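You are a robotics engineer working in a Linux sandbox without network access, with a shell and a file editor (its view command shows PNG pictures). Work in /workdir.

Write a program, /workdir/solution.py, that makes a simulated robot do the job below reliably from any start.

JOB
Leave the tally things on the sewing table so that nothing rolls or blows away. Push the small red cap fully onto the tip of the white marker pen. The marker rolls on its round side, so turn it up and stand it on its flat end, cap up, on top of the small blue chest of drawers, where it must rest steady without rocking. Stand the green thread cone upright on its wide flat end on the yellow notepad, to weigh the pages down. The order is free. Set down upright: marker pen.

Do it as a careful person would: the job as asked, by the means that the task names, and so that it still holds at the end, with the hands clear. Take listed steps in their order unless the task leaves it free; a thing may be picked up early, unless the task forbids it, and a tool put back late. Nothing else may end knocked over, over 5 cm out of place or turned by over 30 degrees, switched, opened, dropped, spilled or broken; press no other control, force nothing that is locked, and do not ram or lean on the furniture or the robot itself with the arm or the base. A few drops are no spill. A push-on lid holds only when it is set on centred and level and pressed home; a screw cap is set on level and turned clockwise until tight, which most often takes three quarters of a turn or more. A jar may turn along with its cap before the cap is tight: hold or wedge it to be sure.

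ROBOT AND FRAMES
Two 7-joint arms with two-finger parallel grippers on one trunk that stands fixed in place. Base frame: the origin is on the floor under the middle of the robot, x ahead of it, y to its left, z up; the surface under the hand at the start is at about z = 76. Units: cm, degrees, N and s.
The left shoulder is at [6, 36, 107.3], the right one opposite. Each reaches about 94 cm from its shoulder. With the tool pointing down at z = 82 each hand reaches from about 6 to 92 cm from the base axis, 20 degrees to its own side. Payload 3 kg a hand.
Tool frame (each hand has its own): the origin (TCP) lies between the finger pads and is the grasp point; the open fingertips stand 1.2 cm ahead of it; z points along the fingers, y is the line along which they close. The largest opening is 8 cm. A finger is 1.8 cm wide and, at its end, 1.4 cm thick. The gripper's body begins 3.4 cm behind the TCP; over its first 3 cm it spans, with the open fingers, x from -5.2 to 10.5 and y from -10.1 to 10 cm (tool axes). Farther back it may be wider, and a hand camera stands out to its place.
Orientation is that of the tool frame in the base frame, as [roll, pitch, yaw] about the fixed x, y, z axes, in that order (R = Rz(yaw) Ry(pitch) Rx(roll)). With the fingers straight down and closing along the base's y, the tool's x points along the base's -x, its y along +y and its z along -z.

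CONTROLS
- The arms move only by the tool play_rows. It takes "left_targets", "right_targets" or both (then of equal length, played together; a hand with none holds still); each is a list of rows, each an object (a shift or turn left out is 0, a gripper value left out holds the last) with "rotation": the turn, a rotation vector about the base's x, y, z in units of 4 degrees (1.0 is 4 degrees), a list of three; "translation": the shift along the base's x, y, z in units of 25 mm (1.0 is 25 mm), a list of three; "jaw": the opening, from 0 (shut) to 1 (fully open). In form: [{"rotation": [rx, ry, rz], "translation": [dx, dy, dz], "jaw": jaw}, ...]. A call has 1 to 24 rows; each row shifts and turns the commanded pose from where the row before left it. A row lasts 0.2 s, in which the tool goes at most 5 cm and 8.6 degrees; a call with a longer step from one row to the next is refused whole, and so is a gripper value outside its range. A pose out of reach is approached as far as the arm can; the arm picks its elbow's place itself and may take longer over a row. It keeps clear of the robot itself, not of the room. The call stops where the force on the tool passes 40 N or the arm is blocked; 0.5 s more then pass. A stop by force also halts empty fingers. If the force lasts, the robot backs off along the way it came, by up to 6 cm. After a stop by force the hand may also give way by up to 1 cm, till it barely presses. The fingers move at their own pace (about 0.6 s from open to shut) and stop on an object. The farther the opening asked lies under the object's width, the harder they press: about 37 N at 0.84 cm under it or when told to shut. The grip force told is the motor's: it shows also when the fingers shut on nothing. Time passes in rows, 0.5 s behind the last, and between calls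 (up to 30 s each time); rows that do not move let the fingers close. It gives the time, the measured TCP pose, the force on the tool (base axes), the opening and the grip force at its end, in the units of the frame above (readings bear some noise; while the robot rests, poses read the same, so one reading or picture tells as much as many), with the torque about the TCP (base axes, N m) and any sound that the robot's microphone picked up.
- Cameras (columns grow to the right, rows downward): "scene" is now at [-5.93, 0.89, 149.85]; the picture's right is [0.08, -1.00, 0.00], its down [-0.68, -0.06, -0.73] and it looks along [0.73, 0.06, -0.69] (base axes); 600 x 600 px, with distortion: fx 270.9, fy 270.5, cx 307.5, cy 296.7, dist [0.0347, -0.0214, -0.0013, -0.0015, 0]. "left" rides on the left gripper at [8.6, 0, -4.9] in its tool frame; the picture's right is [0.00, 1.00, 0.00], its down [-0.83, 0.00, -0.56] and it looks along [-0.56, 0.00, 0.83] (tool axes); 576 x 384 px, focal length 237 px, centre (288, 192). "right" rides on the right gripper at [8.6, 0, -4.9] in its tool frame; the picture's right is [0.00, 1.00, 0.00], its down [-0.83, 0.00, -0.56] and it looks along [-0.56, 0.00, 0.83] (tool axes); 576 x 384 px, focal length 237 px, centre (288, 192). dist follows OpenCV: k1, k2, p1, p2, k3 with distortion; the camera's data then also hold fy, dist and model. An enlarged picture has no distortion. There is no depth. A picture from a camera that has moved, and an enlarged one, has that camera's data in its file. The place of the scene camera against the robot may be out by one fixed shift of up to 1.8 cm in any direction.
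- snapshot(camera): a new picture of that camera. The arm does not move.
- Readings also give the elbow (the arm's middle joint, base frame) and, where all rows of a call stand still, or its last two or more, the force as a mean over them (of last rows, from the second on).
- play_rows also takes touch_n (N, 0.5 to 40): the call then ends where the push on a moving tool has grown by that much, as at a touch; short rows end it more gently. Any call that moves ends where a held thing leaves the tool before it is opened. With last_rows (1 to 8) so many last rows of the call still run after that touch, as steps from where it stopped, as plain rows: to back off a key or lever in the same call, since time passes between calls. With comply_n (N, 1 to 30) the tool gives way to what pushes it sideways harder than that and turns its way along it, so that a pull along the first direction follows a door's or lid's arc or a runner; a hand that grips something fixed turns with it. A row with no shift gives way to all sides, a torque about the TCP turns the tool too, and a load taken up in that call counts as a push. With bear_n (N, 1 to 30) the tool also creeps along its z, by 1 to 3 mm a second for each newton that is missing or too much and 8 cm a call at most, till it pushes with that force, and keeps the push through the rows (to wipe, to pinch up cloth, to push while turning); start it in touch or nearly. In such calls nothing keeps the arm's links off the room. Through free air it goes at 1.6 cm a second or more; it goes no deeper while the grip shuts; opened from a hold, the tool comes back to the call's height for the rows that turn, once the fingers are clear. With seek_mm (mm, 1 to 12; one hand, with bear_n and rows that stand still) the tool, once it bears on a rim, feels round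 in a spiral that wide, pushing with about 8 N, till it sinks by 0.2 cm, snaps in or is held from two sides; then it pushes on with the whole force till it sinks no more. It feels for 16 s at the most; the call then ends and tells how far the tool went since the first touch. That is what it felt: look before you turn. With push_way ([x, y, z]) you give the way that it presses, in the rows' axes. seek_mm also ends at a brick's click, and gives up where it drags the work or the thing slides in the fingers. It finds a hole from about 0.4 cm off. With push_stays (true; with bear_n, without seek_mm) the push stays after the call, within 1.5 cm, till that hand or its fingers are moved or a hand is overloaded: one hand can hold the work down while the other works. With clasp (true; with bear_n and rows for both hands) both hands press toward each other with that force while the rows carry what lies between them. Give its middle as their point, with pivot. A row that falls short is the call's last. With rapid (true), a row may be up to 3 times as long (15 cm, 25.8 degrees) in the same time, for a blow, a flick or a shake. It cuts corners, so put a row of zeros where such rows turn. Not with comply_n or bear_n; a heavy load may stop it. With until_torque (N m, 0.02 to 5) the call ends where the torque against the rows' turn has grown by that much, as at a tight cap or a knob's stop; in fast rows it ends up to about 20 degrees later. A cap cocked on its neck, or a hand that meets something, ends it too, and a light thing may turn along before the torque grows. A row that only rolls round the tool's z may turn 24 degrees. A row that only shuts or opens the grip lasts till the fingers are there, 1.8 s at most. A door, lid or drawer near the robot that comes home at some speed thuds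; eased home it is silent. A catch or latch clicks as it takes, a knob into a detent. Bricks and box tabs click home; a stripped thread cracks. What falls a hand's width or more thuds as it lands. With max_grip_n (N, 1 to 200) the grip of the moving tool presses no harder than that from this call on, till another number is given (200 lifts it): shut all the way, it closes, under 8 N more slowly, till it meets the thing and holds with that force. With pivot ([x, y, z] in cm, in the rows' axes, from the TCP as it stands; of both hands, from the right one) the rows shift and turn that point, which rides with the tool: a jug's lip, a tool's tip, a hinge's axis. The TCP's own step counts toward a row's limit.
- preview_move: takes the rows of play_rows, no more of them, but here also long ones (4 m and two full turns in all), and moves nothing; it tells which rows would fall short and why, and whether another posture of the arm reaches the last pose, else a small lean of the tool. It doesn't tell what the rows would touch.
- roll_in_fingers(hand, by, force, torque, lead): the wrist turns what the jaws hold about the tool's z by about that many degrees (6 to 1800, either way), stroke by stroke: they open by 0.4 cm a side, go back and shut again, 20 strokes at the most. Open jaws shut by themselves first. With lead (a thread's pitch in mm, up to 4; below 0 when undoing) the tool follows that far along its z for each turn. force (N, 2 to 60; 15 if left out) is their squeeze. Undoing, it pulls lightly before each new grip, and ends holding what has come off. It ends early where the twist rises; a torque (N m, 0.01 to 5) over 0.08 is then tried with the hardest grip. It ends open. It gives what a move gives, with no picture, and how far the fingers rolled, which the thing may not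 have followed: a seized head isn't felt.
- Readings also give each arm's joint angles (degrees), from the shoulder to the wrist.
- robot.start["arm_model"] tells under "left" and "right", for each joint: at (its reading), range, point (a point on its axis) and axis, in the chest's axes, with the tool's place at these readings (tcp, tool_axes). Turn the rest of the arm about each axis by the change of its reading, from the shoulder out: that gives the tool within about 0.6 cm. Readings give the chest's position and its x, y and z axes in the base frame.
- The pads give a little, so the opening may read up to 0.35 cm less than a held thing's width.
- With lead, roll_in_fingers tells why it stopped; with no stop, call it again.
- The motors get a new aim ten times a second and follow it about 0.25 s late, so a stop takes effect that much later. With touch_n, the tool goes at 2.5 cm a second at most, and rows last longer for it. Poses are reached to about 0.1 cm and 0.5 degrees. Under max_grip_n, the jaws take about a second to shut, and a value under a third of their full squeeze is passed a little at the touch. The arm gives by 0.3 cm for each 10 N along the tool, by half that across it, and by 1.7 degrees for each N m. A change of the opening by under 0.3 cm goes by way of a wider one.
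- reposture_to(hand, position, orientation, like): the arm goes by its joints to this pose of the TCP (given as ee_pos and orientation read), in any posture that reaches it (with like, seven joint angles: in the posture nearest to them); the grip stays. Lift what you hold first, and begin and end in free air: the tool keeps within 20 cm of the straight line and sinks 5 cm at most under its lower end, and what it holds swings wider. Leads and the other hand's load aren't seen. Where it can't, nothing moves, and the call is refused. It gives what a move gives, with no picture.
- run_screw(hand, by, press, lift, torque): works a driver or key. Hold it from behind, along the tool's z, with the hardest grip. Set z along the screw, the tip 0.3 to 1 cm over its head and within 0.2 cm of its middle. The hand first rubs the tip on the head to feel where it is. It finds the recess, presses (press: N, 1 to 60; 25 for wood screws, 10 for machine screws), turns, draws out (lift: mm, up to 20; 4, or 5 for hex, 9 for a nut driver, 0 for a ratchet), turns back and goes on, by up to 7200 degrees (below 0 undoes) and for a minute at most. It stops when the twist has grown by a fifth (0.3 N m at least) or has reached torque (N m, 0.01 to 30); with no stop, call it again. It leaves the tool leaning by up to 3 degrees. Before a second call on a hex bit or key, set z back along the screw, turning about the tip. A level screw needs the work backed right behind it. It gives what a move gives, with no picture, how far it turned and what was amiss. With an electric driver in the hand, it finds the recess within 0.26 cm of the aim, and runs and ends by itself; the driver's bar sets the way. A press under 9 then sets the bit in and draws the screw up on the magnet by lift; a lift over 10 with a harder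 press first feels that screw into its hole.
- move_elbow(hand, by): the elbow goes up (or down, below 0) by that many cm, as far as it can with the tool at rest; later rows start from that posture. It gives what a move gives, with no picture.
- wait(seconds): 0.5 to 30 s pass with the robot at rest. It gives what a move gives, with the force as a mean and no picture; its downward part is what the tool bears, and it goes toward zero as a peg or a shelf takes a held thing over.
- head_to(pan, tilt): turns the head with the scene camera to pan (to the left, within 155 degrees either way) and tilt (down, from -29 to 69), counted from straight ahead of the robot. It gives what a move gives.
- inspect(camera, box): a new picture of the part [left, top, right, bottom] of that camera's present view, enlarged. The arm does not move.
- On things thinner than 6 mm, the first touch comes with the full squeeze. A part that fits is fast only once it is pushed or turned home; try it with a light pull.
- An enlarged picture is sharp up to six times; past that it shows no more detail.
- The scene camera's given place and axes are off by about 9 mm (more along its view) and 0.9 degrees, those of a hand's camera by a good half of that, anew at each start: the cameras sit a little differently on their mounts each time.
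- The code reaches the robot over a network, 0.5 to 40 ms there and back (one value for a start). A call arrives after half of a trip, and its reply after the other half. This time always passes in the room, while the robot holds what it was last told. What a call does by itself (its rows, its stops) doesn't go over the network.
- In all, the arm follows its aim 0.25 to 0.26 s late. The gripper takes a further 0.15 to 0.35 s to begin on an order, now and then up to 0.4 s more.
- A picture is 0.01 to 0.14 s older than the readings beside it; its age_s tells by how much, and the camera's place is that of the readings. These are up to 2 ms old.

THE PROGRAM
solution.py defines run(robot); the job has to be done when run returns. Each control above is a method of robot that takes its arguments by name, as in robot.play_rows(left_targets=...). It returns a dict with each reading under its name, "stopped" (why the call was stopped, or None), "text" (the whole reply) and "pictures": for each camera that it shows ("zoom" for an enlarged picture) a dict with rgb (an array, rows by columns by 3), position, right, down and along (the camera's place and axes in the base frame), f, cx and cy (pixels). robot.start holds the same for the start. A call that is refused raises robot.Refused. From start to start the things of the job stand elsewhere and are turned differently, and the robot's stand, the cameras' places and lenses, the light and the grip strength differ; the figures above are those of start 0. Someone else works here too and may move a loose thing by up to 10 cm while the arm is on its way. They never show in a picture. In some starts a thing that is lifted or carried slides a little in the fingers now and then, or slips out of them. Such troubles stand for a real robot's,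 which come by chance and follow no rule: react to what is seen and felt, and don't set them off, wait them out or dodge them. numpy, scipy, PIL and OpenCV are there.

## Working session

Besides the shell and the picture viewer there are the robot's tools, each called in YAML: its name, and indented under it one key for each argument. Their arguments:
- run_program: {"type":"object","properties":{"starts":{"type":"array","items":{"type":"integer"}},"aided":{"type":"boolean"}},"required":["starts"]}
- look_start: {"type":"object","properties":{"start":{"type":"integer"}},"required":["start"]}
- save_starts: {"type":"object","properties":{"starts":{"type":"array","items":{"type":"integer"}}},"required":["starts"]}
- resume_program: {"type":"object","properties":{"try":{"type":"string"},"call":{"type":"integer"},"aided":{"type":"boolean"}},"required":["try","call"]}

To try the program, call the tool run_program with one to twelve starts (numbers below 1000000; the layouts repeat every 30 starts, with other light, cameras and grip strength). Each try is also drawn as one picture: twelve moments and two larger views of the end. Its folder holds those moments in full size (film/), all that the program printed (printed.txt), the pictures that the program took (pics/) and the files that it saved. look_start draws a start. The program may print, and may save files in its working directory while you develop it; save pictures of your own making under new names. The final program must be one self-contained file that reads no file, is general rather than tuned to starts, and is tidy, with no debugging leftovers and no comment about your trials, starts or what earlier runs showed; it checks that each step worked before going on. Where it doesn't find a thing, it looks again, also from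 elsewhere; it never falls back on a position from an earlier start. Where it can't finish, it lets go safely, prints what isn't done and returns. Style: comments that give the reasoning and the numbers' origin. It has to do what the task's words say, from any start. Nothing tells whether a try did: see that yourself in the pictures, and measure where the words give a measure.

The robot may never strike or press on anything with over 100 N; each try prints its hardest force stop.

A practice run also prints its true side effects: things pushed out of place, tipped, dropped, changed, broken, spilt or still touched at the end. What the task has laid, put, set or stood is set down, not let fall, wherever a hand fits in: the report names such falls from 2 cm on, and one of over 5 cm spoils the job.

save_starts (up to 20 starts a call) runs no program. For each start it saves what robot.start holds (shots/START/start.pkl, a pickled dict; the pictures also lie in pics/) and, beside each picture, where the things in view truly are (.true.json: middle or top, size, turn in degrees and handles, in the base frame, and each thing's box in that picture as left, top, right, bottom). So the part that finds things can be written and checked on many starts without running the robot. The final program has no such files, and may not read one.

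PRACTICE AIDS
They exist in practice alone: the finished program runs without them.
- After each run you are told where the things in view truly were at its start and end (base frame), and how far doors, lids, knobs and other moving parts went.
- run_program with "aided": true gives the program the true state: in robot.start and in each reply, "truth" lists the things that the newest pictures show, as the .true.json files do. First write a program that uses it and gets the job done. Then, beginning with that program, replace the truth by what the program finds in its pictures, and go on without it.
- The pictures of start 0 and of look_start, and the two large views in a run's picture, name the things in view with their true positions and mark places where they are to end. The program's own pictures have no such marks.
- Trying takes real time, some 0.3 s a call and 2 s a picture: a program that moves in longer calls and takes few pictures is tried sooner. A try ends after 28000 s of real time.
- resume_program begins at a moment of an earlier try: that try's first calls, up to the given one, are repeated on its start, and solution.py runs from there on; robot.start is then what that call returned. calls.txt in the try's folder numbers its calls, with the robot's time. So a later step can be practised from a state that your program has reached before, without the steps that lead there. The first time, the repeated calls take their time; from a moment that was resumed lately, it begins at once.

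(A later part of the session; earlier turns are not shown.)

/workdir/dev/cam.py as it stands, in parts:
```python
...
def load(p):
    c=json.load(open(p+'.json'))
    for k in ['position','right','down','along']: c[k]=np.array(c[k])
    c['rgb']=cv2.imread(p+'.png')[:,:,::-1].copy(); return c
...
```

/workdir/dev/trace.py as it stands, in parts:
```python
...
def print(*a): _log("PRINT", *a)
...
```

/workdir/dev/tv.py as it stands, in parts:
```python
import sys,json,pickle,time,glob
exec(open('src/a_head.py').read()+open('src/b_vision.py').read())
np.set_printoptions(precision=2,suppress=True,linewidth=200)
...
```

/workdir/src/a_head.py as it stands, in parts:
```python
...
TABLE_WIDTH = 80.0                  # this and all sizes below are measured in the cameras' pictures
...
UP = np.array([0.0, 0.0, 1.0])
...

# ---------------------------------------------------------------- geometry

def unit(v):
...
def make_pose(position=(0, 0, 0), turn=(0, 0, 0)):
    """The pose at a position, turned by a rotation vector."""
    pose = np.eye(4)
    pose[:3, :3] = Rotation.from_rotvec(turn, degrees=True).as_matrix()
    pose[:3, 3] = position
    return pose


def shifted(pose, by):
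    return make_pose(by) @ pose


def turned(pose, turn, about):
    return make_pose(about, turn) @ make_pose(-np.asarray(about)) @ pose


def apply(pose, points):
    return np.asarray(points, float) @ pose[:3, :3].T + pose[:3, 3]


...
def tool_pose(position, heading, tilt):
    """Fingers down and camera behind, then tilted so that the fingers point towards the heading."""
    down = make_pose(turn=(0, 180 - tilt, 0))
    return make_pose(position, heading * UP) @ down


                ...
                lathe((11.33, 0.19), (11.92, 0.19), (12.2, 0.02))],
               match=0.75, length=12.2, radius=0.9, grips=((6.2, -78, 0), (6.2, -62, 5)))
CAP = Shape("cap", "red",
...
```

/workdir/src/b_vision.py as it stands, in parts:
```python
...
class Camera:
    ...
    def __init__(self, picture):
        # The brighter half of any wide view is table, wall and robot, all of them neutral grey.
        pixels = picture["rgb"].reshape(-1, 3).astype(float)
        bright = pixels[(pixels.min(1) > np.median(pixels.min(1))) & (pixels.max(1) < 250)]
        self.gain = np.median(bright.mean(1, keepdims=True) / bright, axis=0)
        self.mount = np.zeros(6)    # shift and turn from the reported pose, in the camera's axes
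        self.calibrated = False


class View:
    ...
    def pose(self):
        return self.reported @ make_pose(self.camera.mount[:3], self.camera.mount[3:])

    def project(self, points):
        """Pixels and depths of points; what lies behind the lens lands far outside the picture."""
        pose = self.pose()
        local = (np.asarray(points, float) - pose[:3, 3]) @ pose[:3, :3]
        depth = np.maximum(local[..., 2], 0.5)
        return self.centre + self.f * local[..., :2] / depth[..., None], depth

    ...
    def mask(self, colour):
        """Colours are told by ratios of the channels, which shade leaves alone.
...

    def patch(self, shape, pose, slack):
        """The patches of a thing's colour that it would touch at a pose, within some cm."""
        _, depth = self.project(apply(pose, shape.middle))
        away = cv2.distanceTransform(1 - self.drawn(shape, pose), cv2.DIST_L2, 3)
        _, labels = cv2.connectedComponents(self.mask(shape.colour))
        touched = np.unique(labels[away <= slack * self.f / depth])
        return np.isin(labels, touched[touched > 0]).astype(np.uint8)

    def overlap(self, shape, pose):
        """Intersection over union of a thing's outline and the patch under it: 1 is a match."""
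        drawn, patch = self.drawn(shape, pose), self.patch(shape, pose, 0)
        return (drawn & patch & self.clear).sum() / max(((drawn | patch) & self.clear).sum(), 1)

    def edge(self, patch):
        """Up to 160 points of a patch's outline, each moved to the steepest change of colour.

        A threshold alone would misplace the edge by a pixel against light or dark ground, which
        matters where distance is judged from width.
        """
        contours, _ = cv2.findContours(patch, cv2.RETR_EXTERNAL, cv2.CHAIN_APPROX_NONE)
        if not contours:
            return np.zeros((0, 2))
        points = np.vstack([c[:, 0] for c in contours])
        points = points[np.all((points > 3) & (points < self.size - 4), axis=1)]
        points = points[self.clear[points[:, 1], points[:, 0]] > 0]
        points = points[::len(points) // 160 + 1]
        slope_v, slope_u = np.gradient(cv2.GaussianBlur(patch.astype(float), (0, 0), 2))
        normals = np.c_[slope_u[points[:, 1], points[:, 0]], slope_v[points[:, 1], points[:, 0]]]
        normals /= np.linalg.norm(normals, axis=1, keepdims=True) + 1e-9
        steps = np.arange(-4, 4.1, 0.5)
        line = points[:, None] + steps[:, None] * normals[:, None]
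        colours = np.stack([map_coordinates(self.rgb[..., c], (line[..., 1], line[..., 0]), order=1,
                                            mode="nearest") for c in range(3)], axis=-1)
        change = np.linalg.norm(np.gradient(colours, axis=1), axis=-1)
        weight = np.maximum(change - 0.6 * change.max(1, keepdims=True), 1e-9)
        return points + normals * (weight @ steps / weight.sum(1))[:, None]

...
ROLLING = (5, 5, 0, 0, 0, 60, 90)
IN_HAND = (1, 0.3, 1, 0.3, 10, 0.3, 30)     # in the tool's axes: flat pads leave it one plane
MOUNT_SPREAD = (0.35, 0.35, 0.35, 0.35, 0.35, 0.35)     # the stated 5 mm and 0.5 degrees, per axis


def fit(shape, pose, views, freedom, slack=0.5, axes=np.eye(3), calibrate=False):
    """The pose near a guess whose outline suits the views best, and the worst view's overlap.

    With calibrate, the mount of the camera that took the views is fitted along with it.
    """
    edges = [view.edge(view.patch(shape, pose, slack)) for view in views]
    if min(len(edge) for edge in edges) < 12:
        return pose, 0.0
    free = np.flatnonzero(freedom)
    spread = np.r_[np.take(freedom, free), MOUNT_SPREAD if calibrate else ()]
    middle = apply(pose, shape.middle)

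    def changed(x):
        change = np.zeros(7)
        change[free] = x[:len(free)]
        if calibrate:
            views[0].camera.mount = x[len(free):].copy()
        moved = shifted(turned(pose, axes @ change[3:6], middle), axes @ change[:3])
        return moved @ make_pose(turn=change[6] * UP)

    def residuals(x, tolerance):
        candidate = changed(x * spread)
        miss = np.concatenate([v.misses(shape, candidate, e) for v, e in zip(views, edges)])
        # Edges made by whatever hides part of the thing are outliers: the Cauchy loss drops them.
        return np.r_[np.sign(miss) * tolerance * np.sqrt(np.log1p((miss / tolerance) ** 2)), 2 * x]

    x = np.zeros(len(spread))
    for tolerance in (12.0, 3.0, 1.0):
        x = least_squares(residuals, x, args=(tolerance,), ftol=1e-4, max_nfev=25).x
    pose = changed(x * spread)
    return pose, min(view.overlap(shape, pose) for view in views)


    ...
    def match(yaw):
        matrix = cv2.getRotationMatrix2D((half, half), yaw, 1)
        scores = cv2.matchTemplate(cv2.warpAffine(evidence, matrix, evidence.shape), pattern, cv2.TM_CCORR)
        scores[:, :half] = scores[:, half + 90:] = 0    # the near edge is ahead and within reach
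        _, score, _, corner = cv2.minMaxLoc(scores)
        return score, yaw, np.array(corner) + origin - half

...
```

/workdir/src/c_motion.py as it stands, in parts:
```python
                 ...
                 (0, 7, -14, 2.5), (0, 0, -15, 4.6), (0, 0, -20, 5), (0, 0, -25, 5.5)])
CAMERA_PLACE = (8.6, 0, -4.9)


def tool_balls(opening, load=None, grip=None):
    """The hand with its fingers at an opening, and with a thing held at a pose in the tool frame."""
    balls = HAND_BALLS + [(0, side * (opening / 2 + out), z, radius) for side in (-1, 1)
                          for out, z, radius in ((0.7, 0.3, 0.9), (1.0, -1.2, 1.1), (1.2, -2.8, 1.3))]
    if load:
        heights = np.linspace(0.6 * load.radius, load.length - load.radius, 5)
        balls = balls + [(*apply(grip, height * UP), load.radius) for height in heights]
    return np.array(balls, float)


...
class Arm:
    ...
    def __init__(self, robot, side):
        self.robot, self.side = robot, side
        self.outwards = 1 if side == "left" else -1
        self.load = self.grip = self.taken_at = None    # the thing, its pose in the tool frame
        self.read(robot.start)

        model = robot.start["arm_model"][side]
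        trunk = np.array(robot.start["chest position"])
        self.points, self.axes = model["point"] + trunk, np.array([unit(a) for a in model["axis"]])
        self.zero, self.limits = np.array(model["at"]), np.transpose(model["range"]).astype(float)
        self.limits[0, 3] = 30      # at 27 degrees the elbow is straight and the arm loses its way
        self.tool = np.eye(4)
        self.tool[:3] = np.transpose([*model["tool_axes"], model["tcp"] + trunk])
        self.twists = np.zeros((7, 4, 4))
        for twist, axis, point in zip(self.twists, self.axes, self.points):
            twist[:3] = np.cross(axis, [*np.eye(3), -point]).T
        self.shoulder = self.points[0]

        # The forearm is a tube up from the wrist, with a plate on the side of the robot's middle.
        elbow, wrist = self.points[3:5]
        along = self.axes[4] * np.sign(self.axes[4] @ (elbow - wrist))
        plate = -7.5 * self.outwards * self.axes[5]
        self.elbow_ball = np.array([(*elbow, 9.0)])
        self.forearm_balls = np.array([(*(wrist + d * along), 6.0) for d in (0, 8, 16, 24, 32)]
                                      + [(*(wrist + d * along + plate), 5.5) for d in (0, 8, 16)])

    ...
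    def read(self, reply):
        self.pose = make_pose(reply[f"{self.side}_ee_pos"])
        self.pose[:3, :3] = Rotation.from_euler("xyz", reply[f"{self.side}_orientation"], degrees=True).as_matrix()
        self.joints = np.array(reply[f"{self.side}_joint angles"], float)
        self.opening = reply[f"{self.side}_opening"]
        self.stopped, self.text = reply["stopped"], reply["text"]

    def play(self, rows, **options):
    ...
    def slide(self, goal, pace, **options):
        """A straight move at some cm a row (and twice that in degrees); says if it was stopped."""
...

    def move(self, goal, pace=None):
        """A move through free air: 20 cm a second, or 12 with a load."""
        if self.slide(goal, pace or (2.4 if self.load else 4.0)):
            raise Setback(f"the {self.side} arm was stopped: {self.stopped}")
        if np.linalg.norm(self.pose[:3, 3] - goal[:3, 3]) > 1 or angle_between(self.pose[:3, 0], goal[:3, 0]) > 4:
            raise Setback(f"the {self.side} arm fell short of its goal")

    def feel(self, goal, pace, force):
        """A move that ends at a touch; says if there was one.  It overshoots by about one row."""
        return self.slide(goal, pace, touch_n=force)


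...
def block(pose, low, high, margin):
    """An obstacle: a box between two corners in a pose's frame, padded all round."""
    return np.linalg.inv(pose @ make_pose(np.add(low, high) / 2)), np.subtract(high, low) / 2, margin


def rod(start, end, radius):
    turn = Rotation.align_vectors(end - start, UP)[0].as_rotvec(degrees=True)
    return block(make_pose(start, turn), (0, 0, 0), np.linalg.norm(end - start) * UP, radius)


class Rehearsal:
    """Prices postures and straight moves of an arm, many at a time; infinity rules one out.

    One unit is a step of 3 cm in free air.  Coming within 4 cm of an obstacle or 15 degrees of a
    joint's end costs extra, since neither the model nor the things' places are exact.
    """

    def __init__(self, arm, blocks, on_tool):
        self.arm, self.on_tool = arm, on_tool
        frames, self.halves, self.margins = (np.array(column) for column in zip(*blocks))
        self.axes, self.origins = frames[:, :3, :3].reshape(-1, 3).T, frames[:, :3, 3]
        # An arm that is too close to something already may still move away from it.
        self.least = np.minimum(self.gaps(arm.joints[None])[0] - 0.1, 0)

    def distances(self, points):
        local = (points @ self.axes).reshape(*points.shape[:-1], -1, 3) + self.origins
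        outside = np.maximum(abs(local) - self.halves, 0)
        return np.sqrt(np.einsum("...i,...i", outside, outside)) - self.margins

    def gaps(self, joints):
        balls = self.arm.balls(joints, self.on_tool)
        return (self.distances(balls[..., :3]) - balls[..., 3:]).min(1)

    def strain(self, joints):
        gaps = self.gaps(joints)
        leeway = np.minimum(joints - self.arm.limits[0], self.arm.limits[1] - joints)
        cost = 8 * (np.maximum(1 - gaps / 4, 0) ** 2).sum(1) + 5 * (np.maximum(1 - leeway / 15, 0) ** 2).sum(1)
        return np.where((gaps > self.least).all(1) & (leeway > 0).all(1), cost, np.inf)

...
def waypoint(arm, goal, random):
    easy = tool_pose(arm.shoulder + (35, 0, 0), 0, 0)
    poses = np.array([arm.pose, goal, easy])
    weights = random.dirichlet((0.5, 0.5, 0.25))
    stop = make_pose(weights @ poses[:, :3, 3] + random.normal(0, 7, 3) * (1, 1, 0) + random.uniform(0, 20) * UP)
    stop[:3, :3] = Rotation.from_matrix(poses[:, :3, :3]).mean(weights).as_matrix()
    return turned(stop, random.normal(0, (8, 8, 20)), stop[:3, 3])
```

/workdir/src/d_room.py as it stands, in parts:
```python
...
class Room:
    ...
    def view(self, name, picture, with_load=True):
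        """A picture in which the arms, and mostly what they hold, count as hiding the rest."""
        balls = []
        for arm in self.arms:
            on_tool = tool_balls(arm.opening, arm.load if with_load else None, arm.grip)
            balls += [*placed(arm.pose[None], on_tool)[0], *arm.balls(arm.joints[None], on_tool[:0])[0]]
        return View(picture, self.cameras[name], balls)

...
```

View /workdir/pics/m.png

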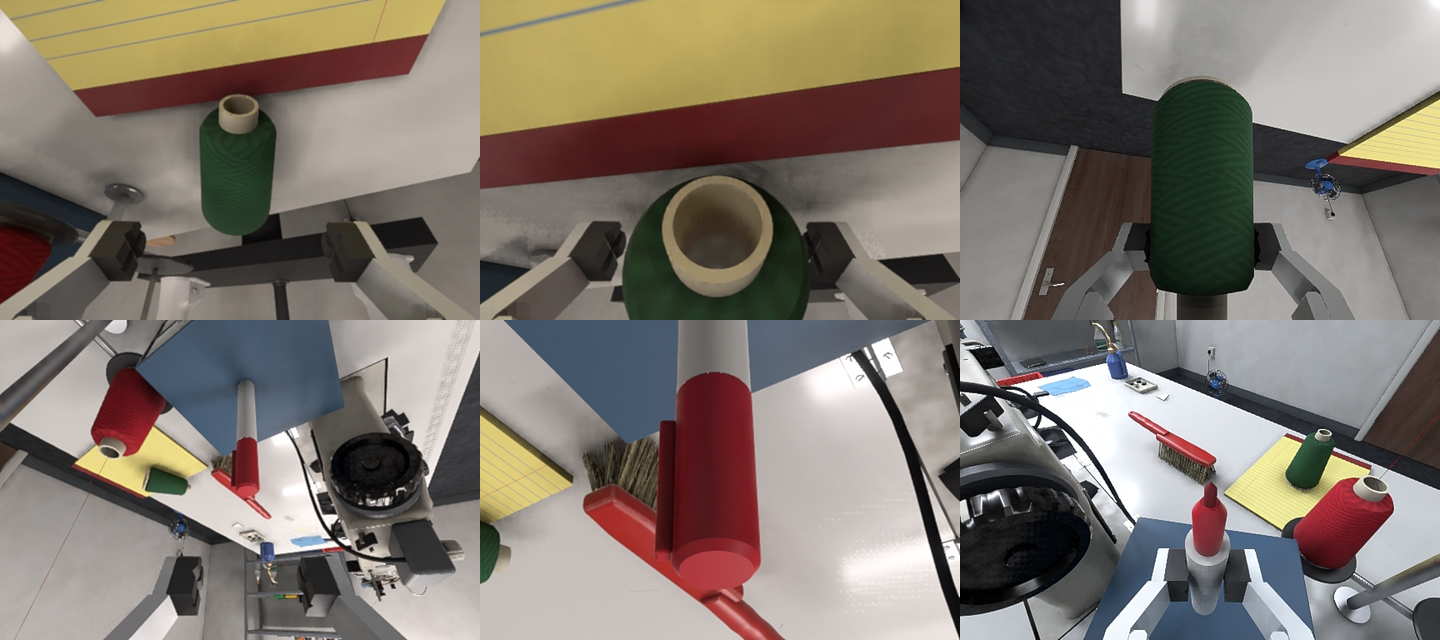

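```bash
cd /workdir && cp -r src src_v1 && python3 - <<'E'
import re
def sub(path, old, new):
    s=open(path).read(); assert s.count(old)==1,(path,old,s.count(old)); open(path,'w').write(s.replace(old,new))
A,B,C='src/a_head.py','src/b_vision.py','src/c_motion.py'
sub(A,'''# ---------------------------------------------------------------- geometry
''','''class NoWay(Setback):
    """None of the wished poses can be reached without touching something."""


# ---------------------------------------------------------------- geometry
''')
sub(A,'''def apply(pose, points):''','''def swung(pose, direction, about):
    """A pose turned by the least angle that brings its z into a direction."""
    return turned(pose, Rotation.align_vectors(direction, pose[:3, 2])[0].as_rotvec(degrees=True), about)


def apply(pose, points):''')
sub(A,"grips=((6.2, -78, 0), (6.2, -62, 5)))","grips=((6.2, -78, 0), (6.2, -88, 10), (6.2, -68, 20)))")
sub(B,'''    def patch(self, shape, pose, slack):
        """The patches of a thing's colour that it would touch at a pose, within some cm."""
        _, depth = self.project(apply(pose, shape.middle))
        away = cv2.distanceTransform(1 - self.drawn(shape, pose), cv2.DIST_L2, 3)
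        _, labels = cv2.connectedComponents(self.mask(shape.colour))
        touched = np.unique(labels[away <= slack * self.f / depth])
        return np.isin(labels, touched[touched > 0]).astype(np.uint8)

    def overlap(self, shape, pose):
        """Intersection over union of a thing's outline and the patch under it: 1 is a match."""
        drawn, patch = self.drawn(shape, pose), self.patch(shape, pose, 0)
        return (drawn & patch & self.clear).sum() / max(((drawn | patch) & self.clear).sum(), 1)

    def edge(self, patch):
        """Up to 160 points of a patch's outline, each moved to the steepest change of colour.

        A threshold alone would misplace the edge by a pixel against light or dark ground, which
        matters where distance is judged from width.
        """
        contours, _ = cv2.findContours(patch, cv2.RETR_EXTERNAL, cv2.CHAIN_APPROX_NONE)
        if not contours:
            return np.zeros((0, 2))
        points = np.vstack([c[:, 0] for c in contours])
        points = points[np.all((points > 3) & (points < self.size - 4), axis=1)]
        points = points[self.clear[points[:, 1], points[:, 0]] > 0]
''','''    def patch(self, shape, pose, slack):
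        """The patches of a thing's colour that come within some cm of its outline at a pose, and
        how many cm outside that outline each pixel lies."""
        _, depth = self.project(apply(pose, shape.middle))
        away = cv2.distanceTransform(1 - self.drawn(shape, pose), cv2.DIST_L2, 3) * depth / self.f
        _, labels = cv2.connectedComponents(self.mask(shape.colour))
        touched = np.unique(labels[away <= slack])
        return np.isin(labels, touched[touched > 0]).astype(np.uint8), away

    def overlap(self, shape, pose, expected=False):
        """Intersection over union of a thing's outline and the patch under it: 1 is a match.

        For a thing that is expected there only a band round it counts, since its patch may run
        on into something of the same colour behind it.
        """
        patch, away = self.patch(shape, pose, 0)
        if len(shape.parts) == 1 and patch.any():       # convex: a notch is something in front of it
            cv2.fillConvexPoly(patch, cv2.convexHull(cv2.findNonZero(patch)), 1)
        counted = (self.clear > 0) & (away < (0.12 * shape.reach if expected else np.inf))
        drawn, patch = (away == 0)[counted], patch[counted] > 0
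        return (drawn & patch).sum() / max((drawn | patch).sum(), 1)

    def edge(self, shape, pose, slack):
        """Up to 160 points of the patch's edge near a thing, each at the steepest change of colour.

        A threshold alone would misplace the edge by a pixel against light or dark ground, which
        matters where distance is judged from width.
        """
        patch, away = self.patch(shape, pose, slack)
        contours, _ = cv2.findContours(patch, cv2.RETR_EXTERNAL, cv2.CHAIN_APPROX_NONE)
        if not contours:
            return np.zeros((0, 2))
        points = np.vstack([c[:, 0] for c in contours])
        points = points[np.all((points > 3) & (points < self.size - 4), axis=1)]
        points = points[((self.clear > 0) & (away < slack + 0.4 * shape.reach))[points[:, 1], points[:, 0]]]
''')
sub(B,'''IN_HAND = (1, 0.3, 1, 0.3, 10, 0.3, 30)     # in the tool's axes: flat pads leave it one plane
''','''# In the fingers z is the thing's axis and y the line of closing.  Closing shifts it a little;
# after that it can mainly slide along itself or swivel between the flat pads.
JUST_GRIPPED = (0.3, 0.3, 0.3, 0, 0, 0, 30)
CARRIED = (0.05, 0.03, 0.5, 0, 4, 0, 10)
''')
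sub(B,'''def fit(shape, pose, views, freedom, slack=0.5, axes=np.eye(3), calibrate=False):
    """The pose near a guess whose outline suits the views best, and the worst view's overlap.

    With calibrate, the mount of the camera that took the views is fitted along with it.
    """
    edges = [view.edge(view.patch(shape, pose, slack)) for view in views]
    if min(len(edge) for edge in edges) < 12:
        return pose, 0.0
    free = np.flatnonzero(freedom)
    spread = np.r_[np.take(freedom, free), MOUNT_SPREAD if calibrate else ()]
    middle = apply(pose, shape.middle)
''','''def fit(shape, pose, views, freedom, slack=0.5, frame=None, calibrate=False):
    """The pose near a guess whose outline suits the views best.

    The freedom counts in a frame, if none is given in the base's axes at the thing's middle.
    With calibrate, the mount of the camera that took the views is fitted along with it.
    """
    edges = [view.edge(shape, pose, slack) for view in views]
    if min(len(edge) for edge in edges) < 12:
        return pose
    free = np.flatnonzero(freedom)
    spread = np.r_[np.take(freedom, free), MOUNT_SPREAD if calibrate else ()]
    if frame is None:
        frame = make_pose(apply(pose, shape.middle))
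    in_frame = np.linalg.inv(frame) @ pose
''')
sub(B,'''        moved = shifted(turned(pose, axes @ change[3:6], middle), axes @ change[:3])
        return moved @ make_pose(turn=change[6] * UP)
''','''        return frame @ make_pose(change[:3], change[3:6]) @ in_frame @ make_pose(turn=change[6] * UP)
''')
sub(B,'''    pose = changed(x * spread)
    return pose, min(view.overlap(shape, pose) for view in views)
''','''    return changed(x * spread)
''')
sub(B,'''        self.calibrated = False
''','''        self.landmark = None        # the thing from which that was found
''')
# motion
sub(C,'''        self.stopped, self.text = reply["stopped"], reply["text"]
''','''        self.stopped = reply["stopped"]
        self.heard += [line for line in reply["text"].splitlines() if line.startswith("heard")]
''')
sub(C,'''        self.load = self.grip = self.taken_at = None    # the thing, its pose in the tool frame
''','''        self.load = self.grip = None    # the thing held, and its pose in the tool frame
        self.heard = []
''')
sub(C,'''    def move(self, goal, pace=None):
        """A move through free air: 20 cm a second, or 12 with a load."""
        if self.slide(goal, pace or (2.4 if self.load else 4.0)):
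''','''    def move(self, goal, pace=4.0):
        """A move through free air.

        With a load it goes by touch, and so at a crawl: what slips out then falls straight down,
        and what only slides down pushes nothing away (the pad gives at about 3 N).
        """
        if self.feel(goal, min(pace, 2.0), 2.5) if self.load else self.slide(goal, pace):
''')
sub(C,'''    turn = Rotation.align_vectors(end - start, UP)[0].as_rotvec(degrees=True)
    return block(make_pose(start, turn), (0, 0, 0), np.linalg.norm(end - start) * UP, radius)
''','''    along = end - start
    return block(swung(make_pose(start), along, start), (0, 0, 0), np.linalg.norm(along) * UP, radius)
''')
sub(C,'''    joint's end costs extra, since neither the model nor the things' places are exact.
    """

    def __init__(self, arm, blocks, on_tool):
        self.arm, self.on_tool = arm, on_tool
''','''    joint's end costs extra, since neither the model nor the things' places are exact.  A load is
    best kept low and away from the table's edges, in case it slips.
    """

    def __init__(self, arm, blocks, table, opening, load=None, grip=None):
        self.arm, self.on_tool, self.loaded = arm, tool_balls(opening, load, grip), load is not None
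        self.to_table = np.linalg.inv(table)
''')
sub(C,"self.least = np.minimum(self.gaps(arm.joints[None])[0] - 0.1, 0)","self.least = np.minimum(self.gaps(arm.balls(arm.joints[None], self.on_tool))[0] - 0.1, 0)")
sub(C,'''    def gaps(self, joints):
        balls = self.arm.balls(joints, self.on_tool)
        return (self.distances(balls[..., :3]) - balls[..., 3:]).min(1)

    def strain(self, joints):
        gaps = self.gaps(joints)
        leeway = np.minimum(joints - self.arm.limits[0], self.arm.limits[1] - joints)
        cost = 8 * (np.maximum(1 - gaps / 4, 0) ** 2).sum(1) + 5 * (np.maximum(1 - leeway / 15, 0) ** 2).sum(1)
''','''    def gaps(self, balls):
        gaps = self.distances(balls[..., :3]) - balls[..., 3:]
        if self.loaded:     # a load goes by touch, and needs less room
            gaps[:, -LOAD_BALLS:] = np.maximum(gaps[:, -LOAD_BALLS:], 2.5 * gaps[:, -LOAD_BALLS:])
        return gaps.min(1)

    def strain(self, joints):
        balls = self.arm.balls(joints, self.on_tool)
        gaps = self.gaps(balls)
        leeway = np.minimum(joints - self.arm.limits[0], self.arm.limits[1] - joints)
        cost = 8 * (np.maximum(1 - gaps / 4, 0) ** 2).sum(1) + 5 * (np.maximum(1 - leeway / 15, 0) ** 2).sum(1)
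        if self.loaded:
            x, y, height = apply(self.to_table, balls[:, -LOAD_BALLS:, :3].mean(1)).T
            cost += 0.3 * height + 2 * np.maximum(10 - np.minimum(x, TABLE_WIDTH / 2 - abs(y)), 0)
''')
sub(C,'''CAMERA_PLACE = (8.6, 0, -4.9)
''','''LOAD_BALLS = 5
CAMERA_PLACE = (8.6, 0, -4.9)
''')
sub(C,"load.length - load.radius, 5)","load.length - load.radius, LOAD_BALLS)")
sub(C,'''    easy = tool_pose(arm.shoulder + (35, 0, 0), 0, 0)
    poses = np.array([arm.pose, goal, easy])
    weights = random.dirichlet((0.5, 0.5, 0.25))
    stop = make_pose(weights @ poses[:, :3, 3] + random.normal(0, 7, 3) * (1, 1, 0) + random.uniform(0, 20) * UP)
    stop[:3, :3] = Rotation.from_matrix(poses[:, :3, :3]).mean(weights).as_matrix()
    return turned(stop, random.normal(0, (8, 8, 20)), stop[:3, 3])
''','''    """A random pose.  Its place, height and turn are drawn apart, so that a way can rise first."""
    easy = tool_pose(arm.shoulder + (35, 0, 0), 0, 0)
    poses = np.array([arm.pose, goal, easy])
    across, rising, turning = random.dirichlet((0.5, 0.5, 0.1 if arm.load else 0.25), 3)
    scatter = random.uniform(0, 1.3)
    stop = make_pose((*(across @ poses[:, :2, 3] + random.normal(0, 7 * scatter, 2)),
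                      rising @ poses[:, 2, 3] + random.uniform(0, 20 * scatter)))
    stop[:3, :3] = Rotation.from_matrix(poses[:, :3, :3]).mean(turning).as_matrix()
    return turned(stop, scatter * random.normal(0, (8, 8, 20)), stop[:3, 3])
''')
E
python3 - <<'E'
import json
for c in ['scene']:
    t=json.load(open('/workdir/shots/0/pics/000_scene.true.json'))
    for x in t['things']: print({k:v for k,v in x.items() if k!='box'})
E
```

```text
{'name': 'marker pen', 'centre': [61.9, 25.9, 76.9], 'size': [1.8, 1.8, 12.2], 'yaw': 124.0, 'tilt': 90, 'foot_top_z': [75.6, 78.1]}
{'name': 'small parts chest', 'centre': [79.3, 28.1, 82.1], 'size': [16.0, 18.0, 12.2], 'yaw': -99.0, 'tilt': 0, 'foot_top_z': [76.0, 88.2]}
{'name': 'green thread cone', 'centre': [54.9, -26.2, 82.0], 'size': [6.8, 6.8, 12.0], 'yaw': -90.0, 'tilt': 0, 'foot_top_z': [76.0, 88.0]}
{'name': 'tally pad', 'centre': [77.0, -28.2, 76.4], 'size': [21.0, 29.7, 0.8], 'yaw': 179.0, 'tilt': 0, 'foot_top_z': [76.0, 76.8]}
{'name': 'red thread cone', 'centre': [73.5, -9.0, 89.0], 'size': [6.8, 6.8, 12.0], 'yaw': 180.0, 'tilt': 0, 'foot_top_z': [83.0, 95.0]}
{'name': 'marker cap', 'centre': [58.0, 14.8, 78.3], 'size': [1.8, 2.2, 4.7], 'yaw': 180.0, 'tilt': 0, 'foot_top_z': [76.0, 80.7]}
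{'name': 'upper parts drawer', 'centre': [79.2, 27.3, 83.7], 'handles': [[77.6, 17.9, 83.8]], 'moves': 'slides', 'axis': [-0.16, -0.99, 0.0], 'now': 0.0, 'shut_open': [0.0, 11.0]}
{'name': 'lower parts drawer', 'centre': [79.2, 27.3, 77.9], 'handles': [[77.6, 17.9, 78.0]], 'moves': 'slides', 'axis': [-0.16, -0.99, 0.0], 'now': 0.0, 'shut_open': [0.0, 11.0]}
{'name': 'handwheel', 'centre': [88.3, 14.5, 96.2], 'handles': [[87.8, 14.5, 96.2]], 'moves': 'turns', 'axis': [-1.0, 0.0, 0.0], 'pivot': [88.0, 14.5, 96.2], 'now': 0.0, 'shut_open': [0.0, 360.0]}
{'name': 'stitch length dial', 'centre': [96.5, 20.6, 92.8], 'handles': [[96.5, 20.7, 92.8]], 'moves': 'turns', 'axis': [0.0, -1.0, 0.0], 'pivot': [96.5, 20.7, 92.8], 'now': -15.0, 'shut_open': [-105.0, 105.0]}
```

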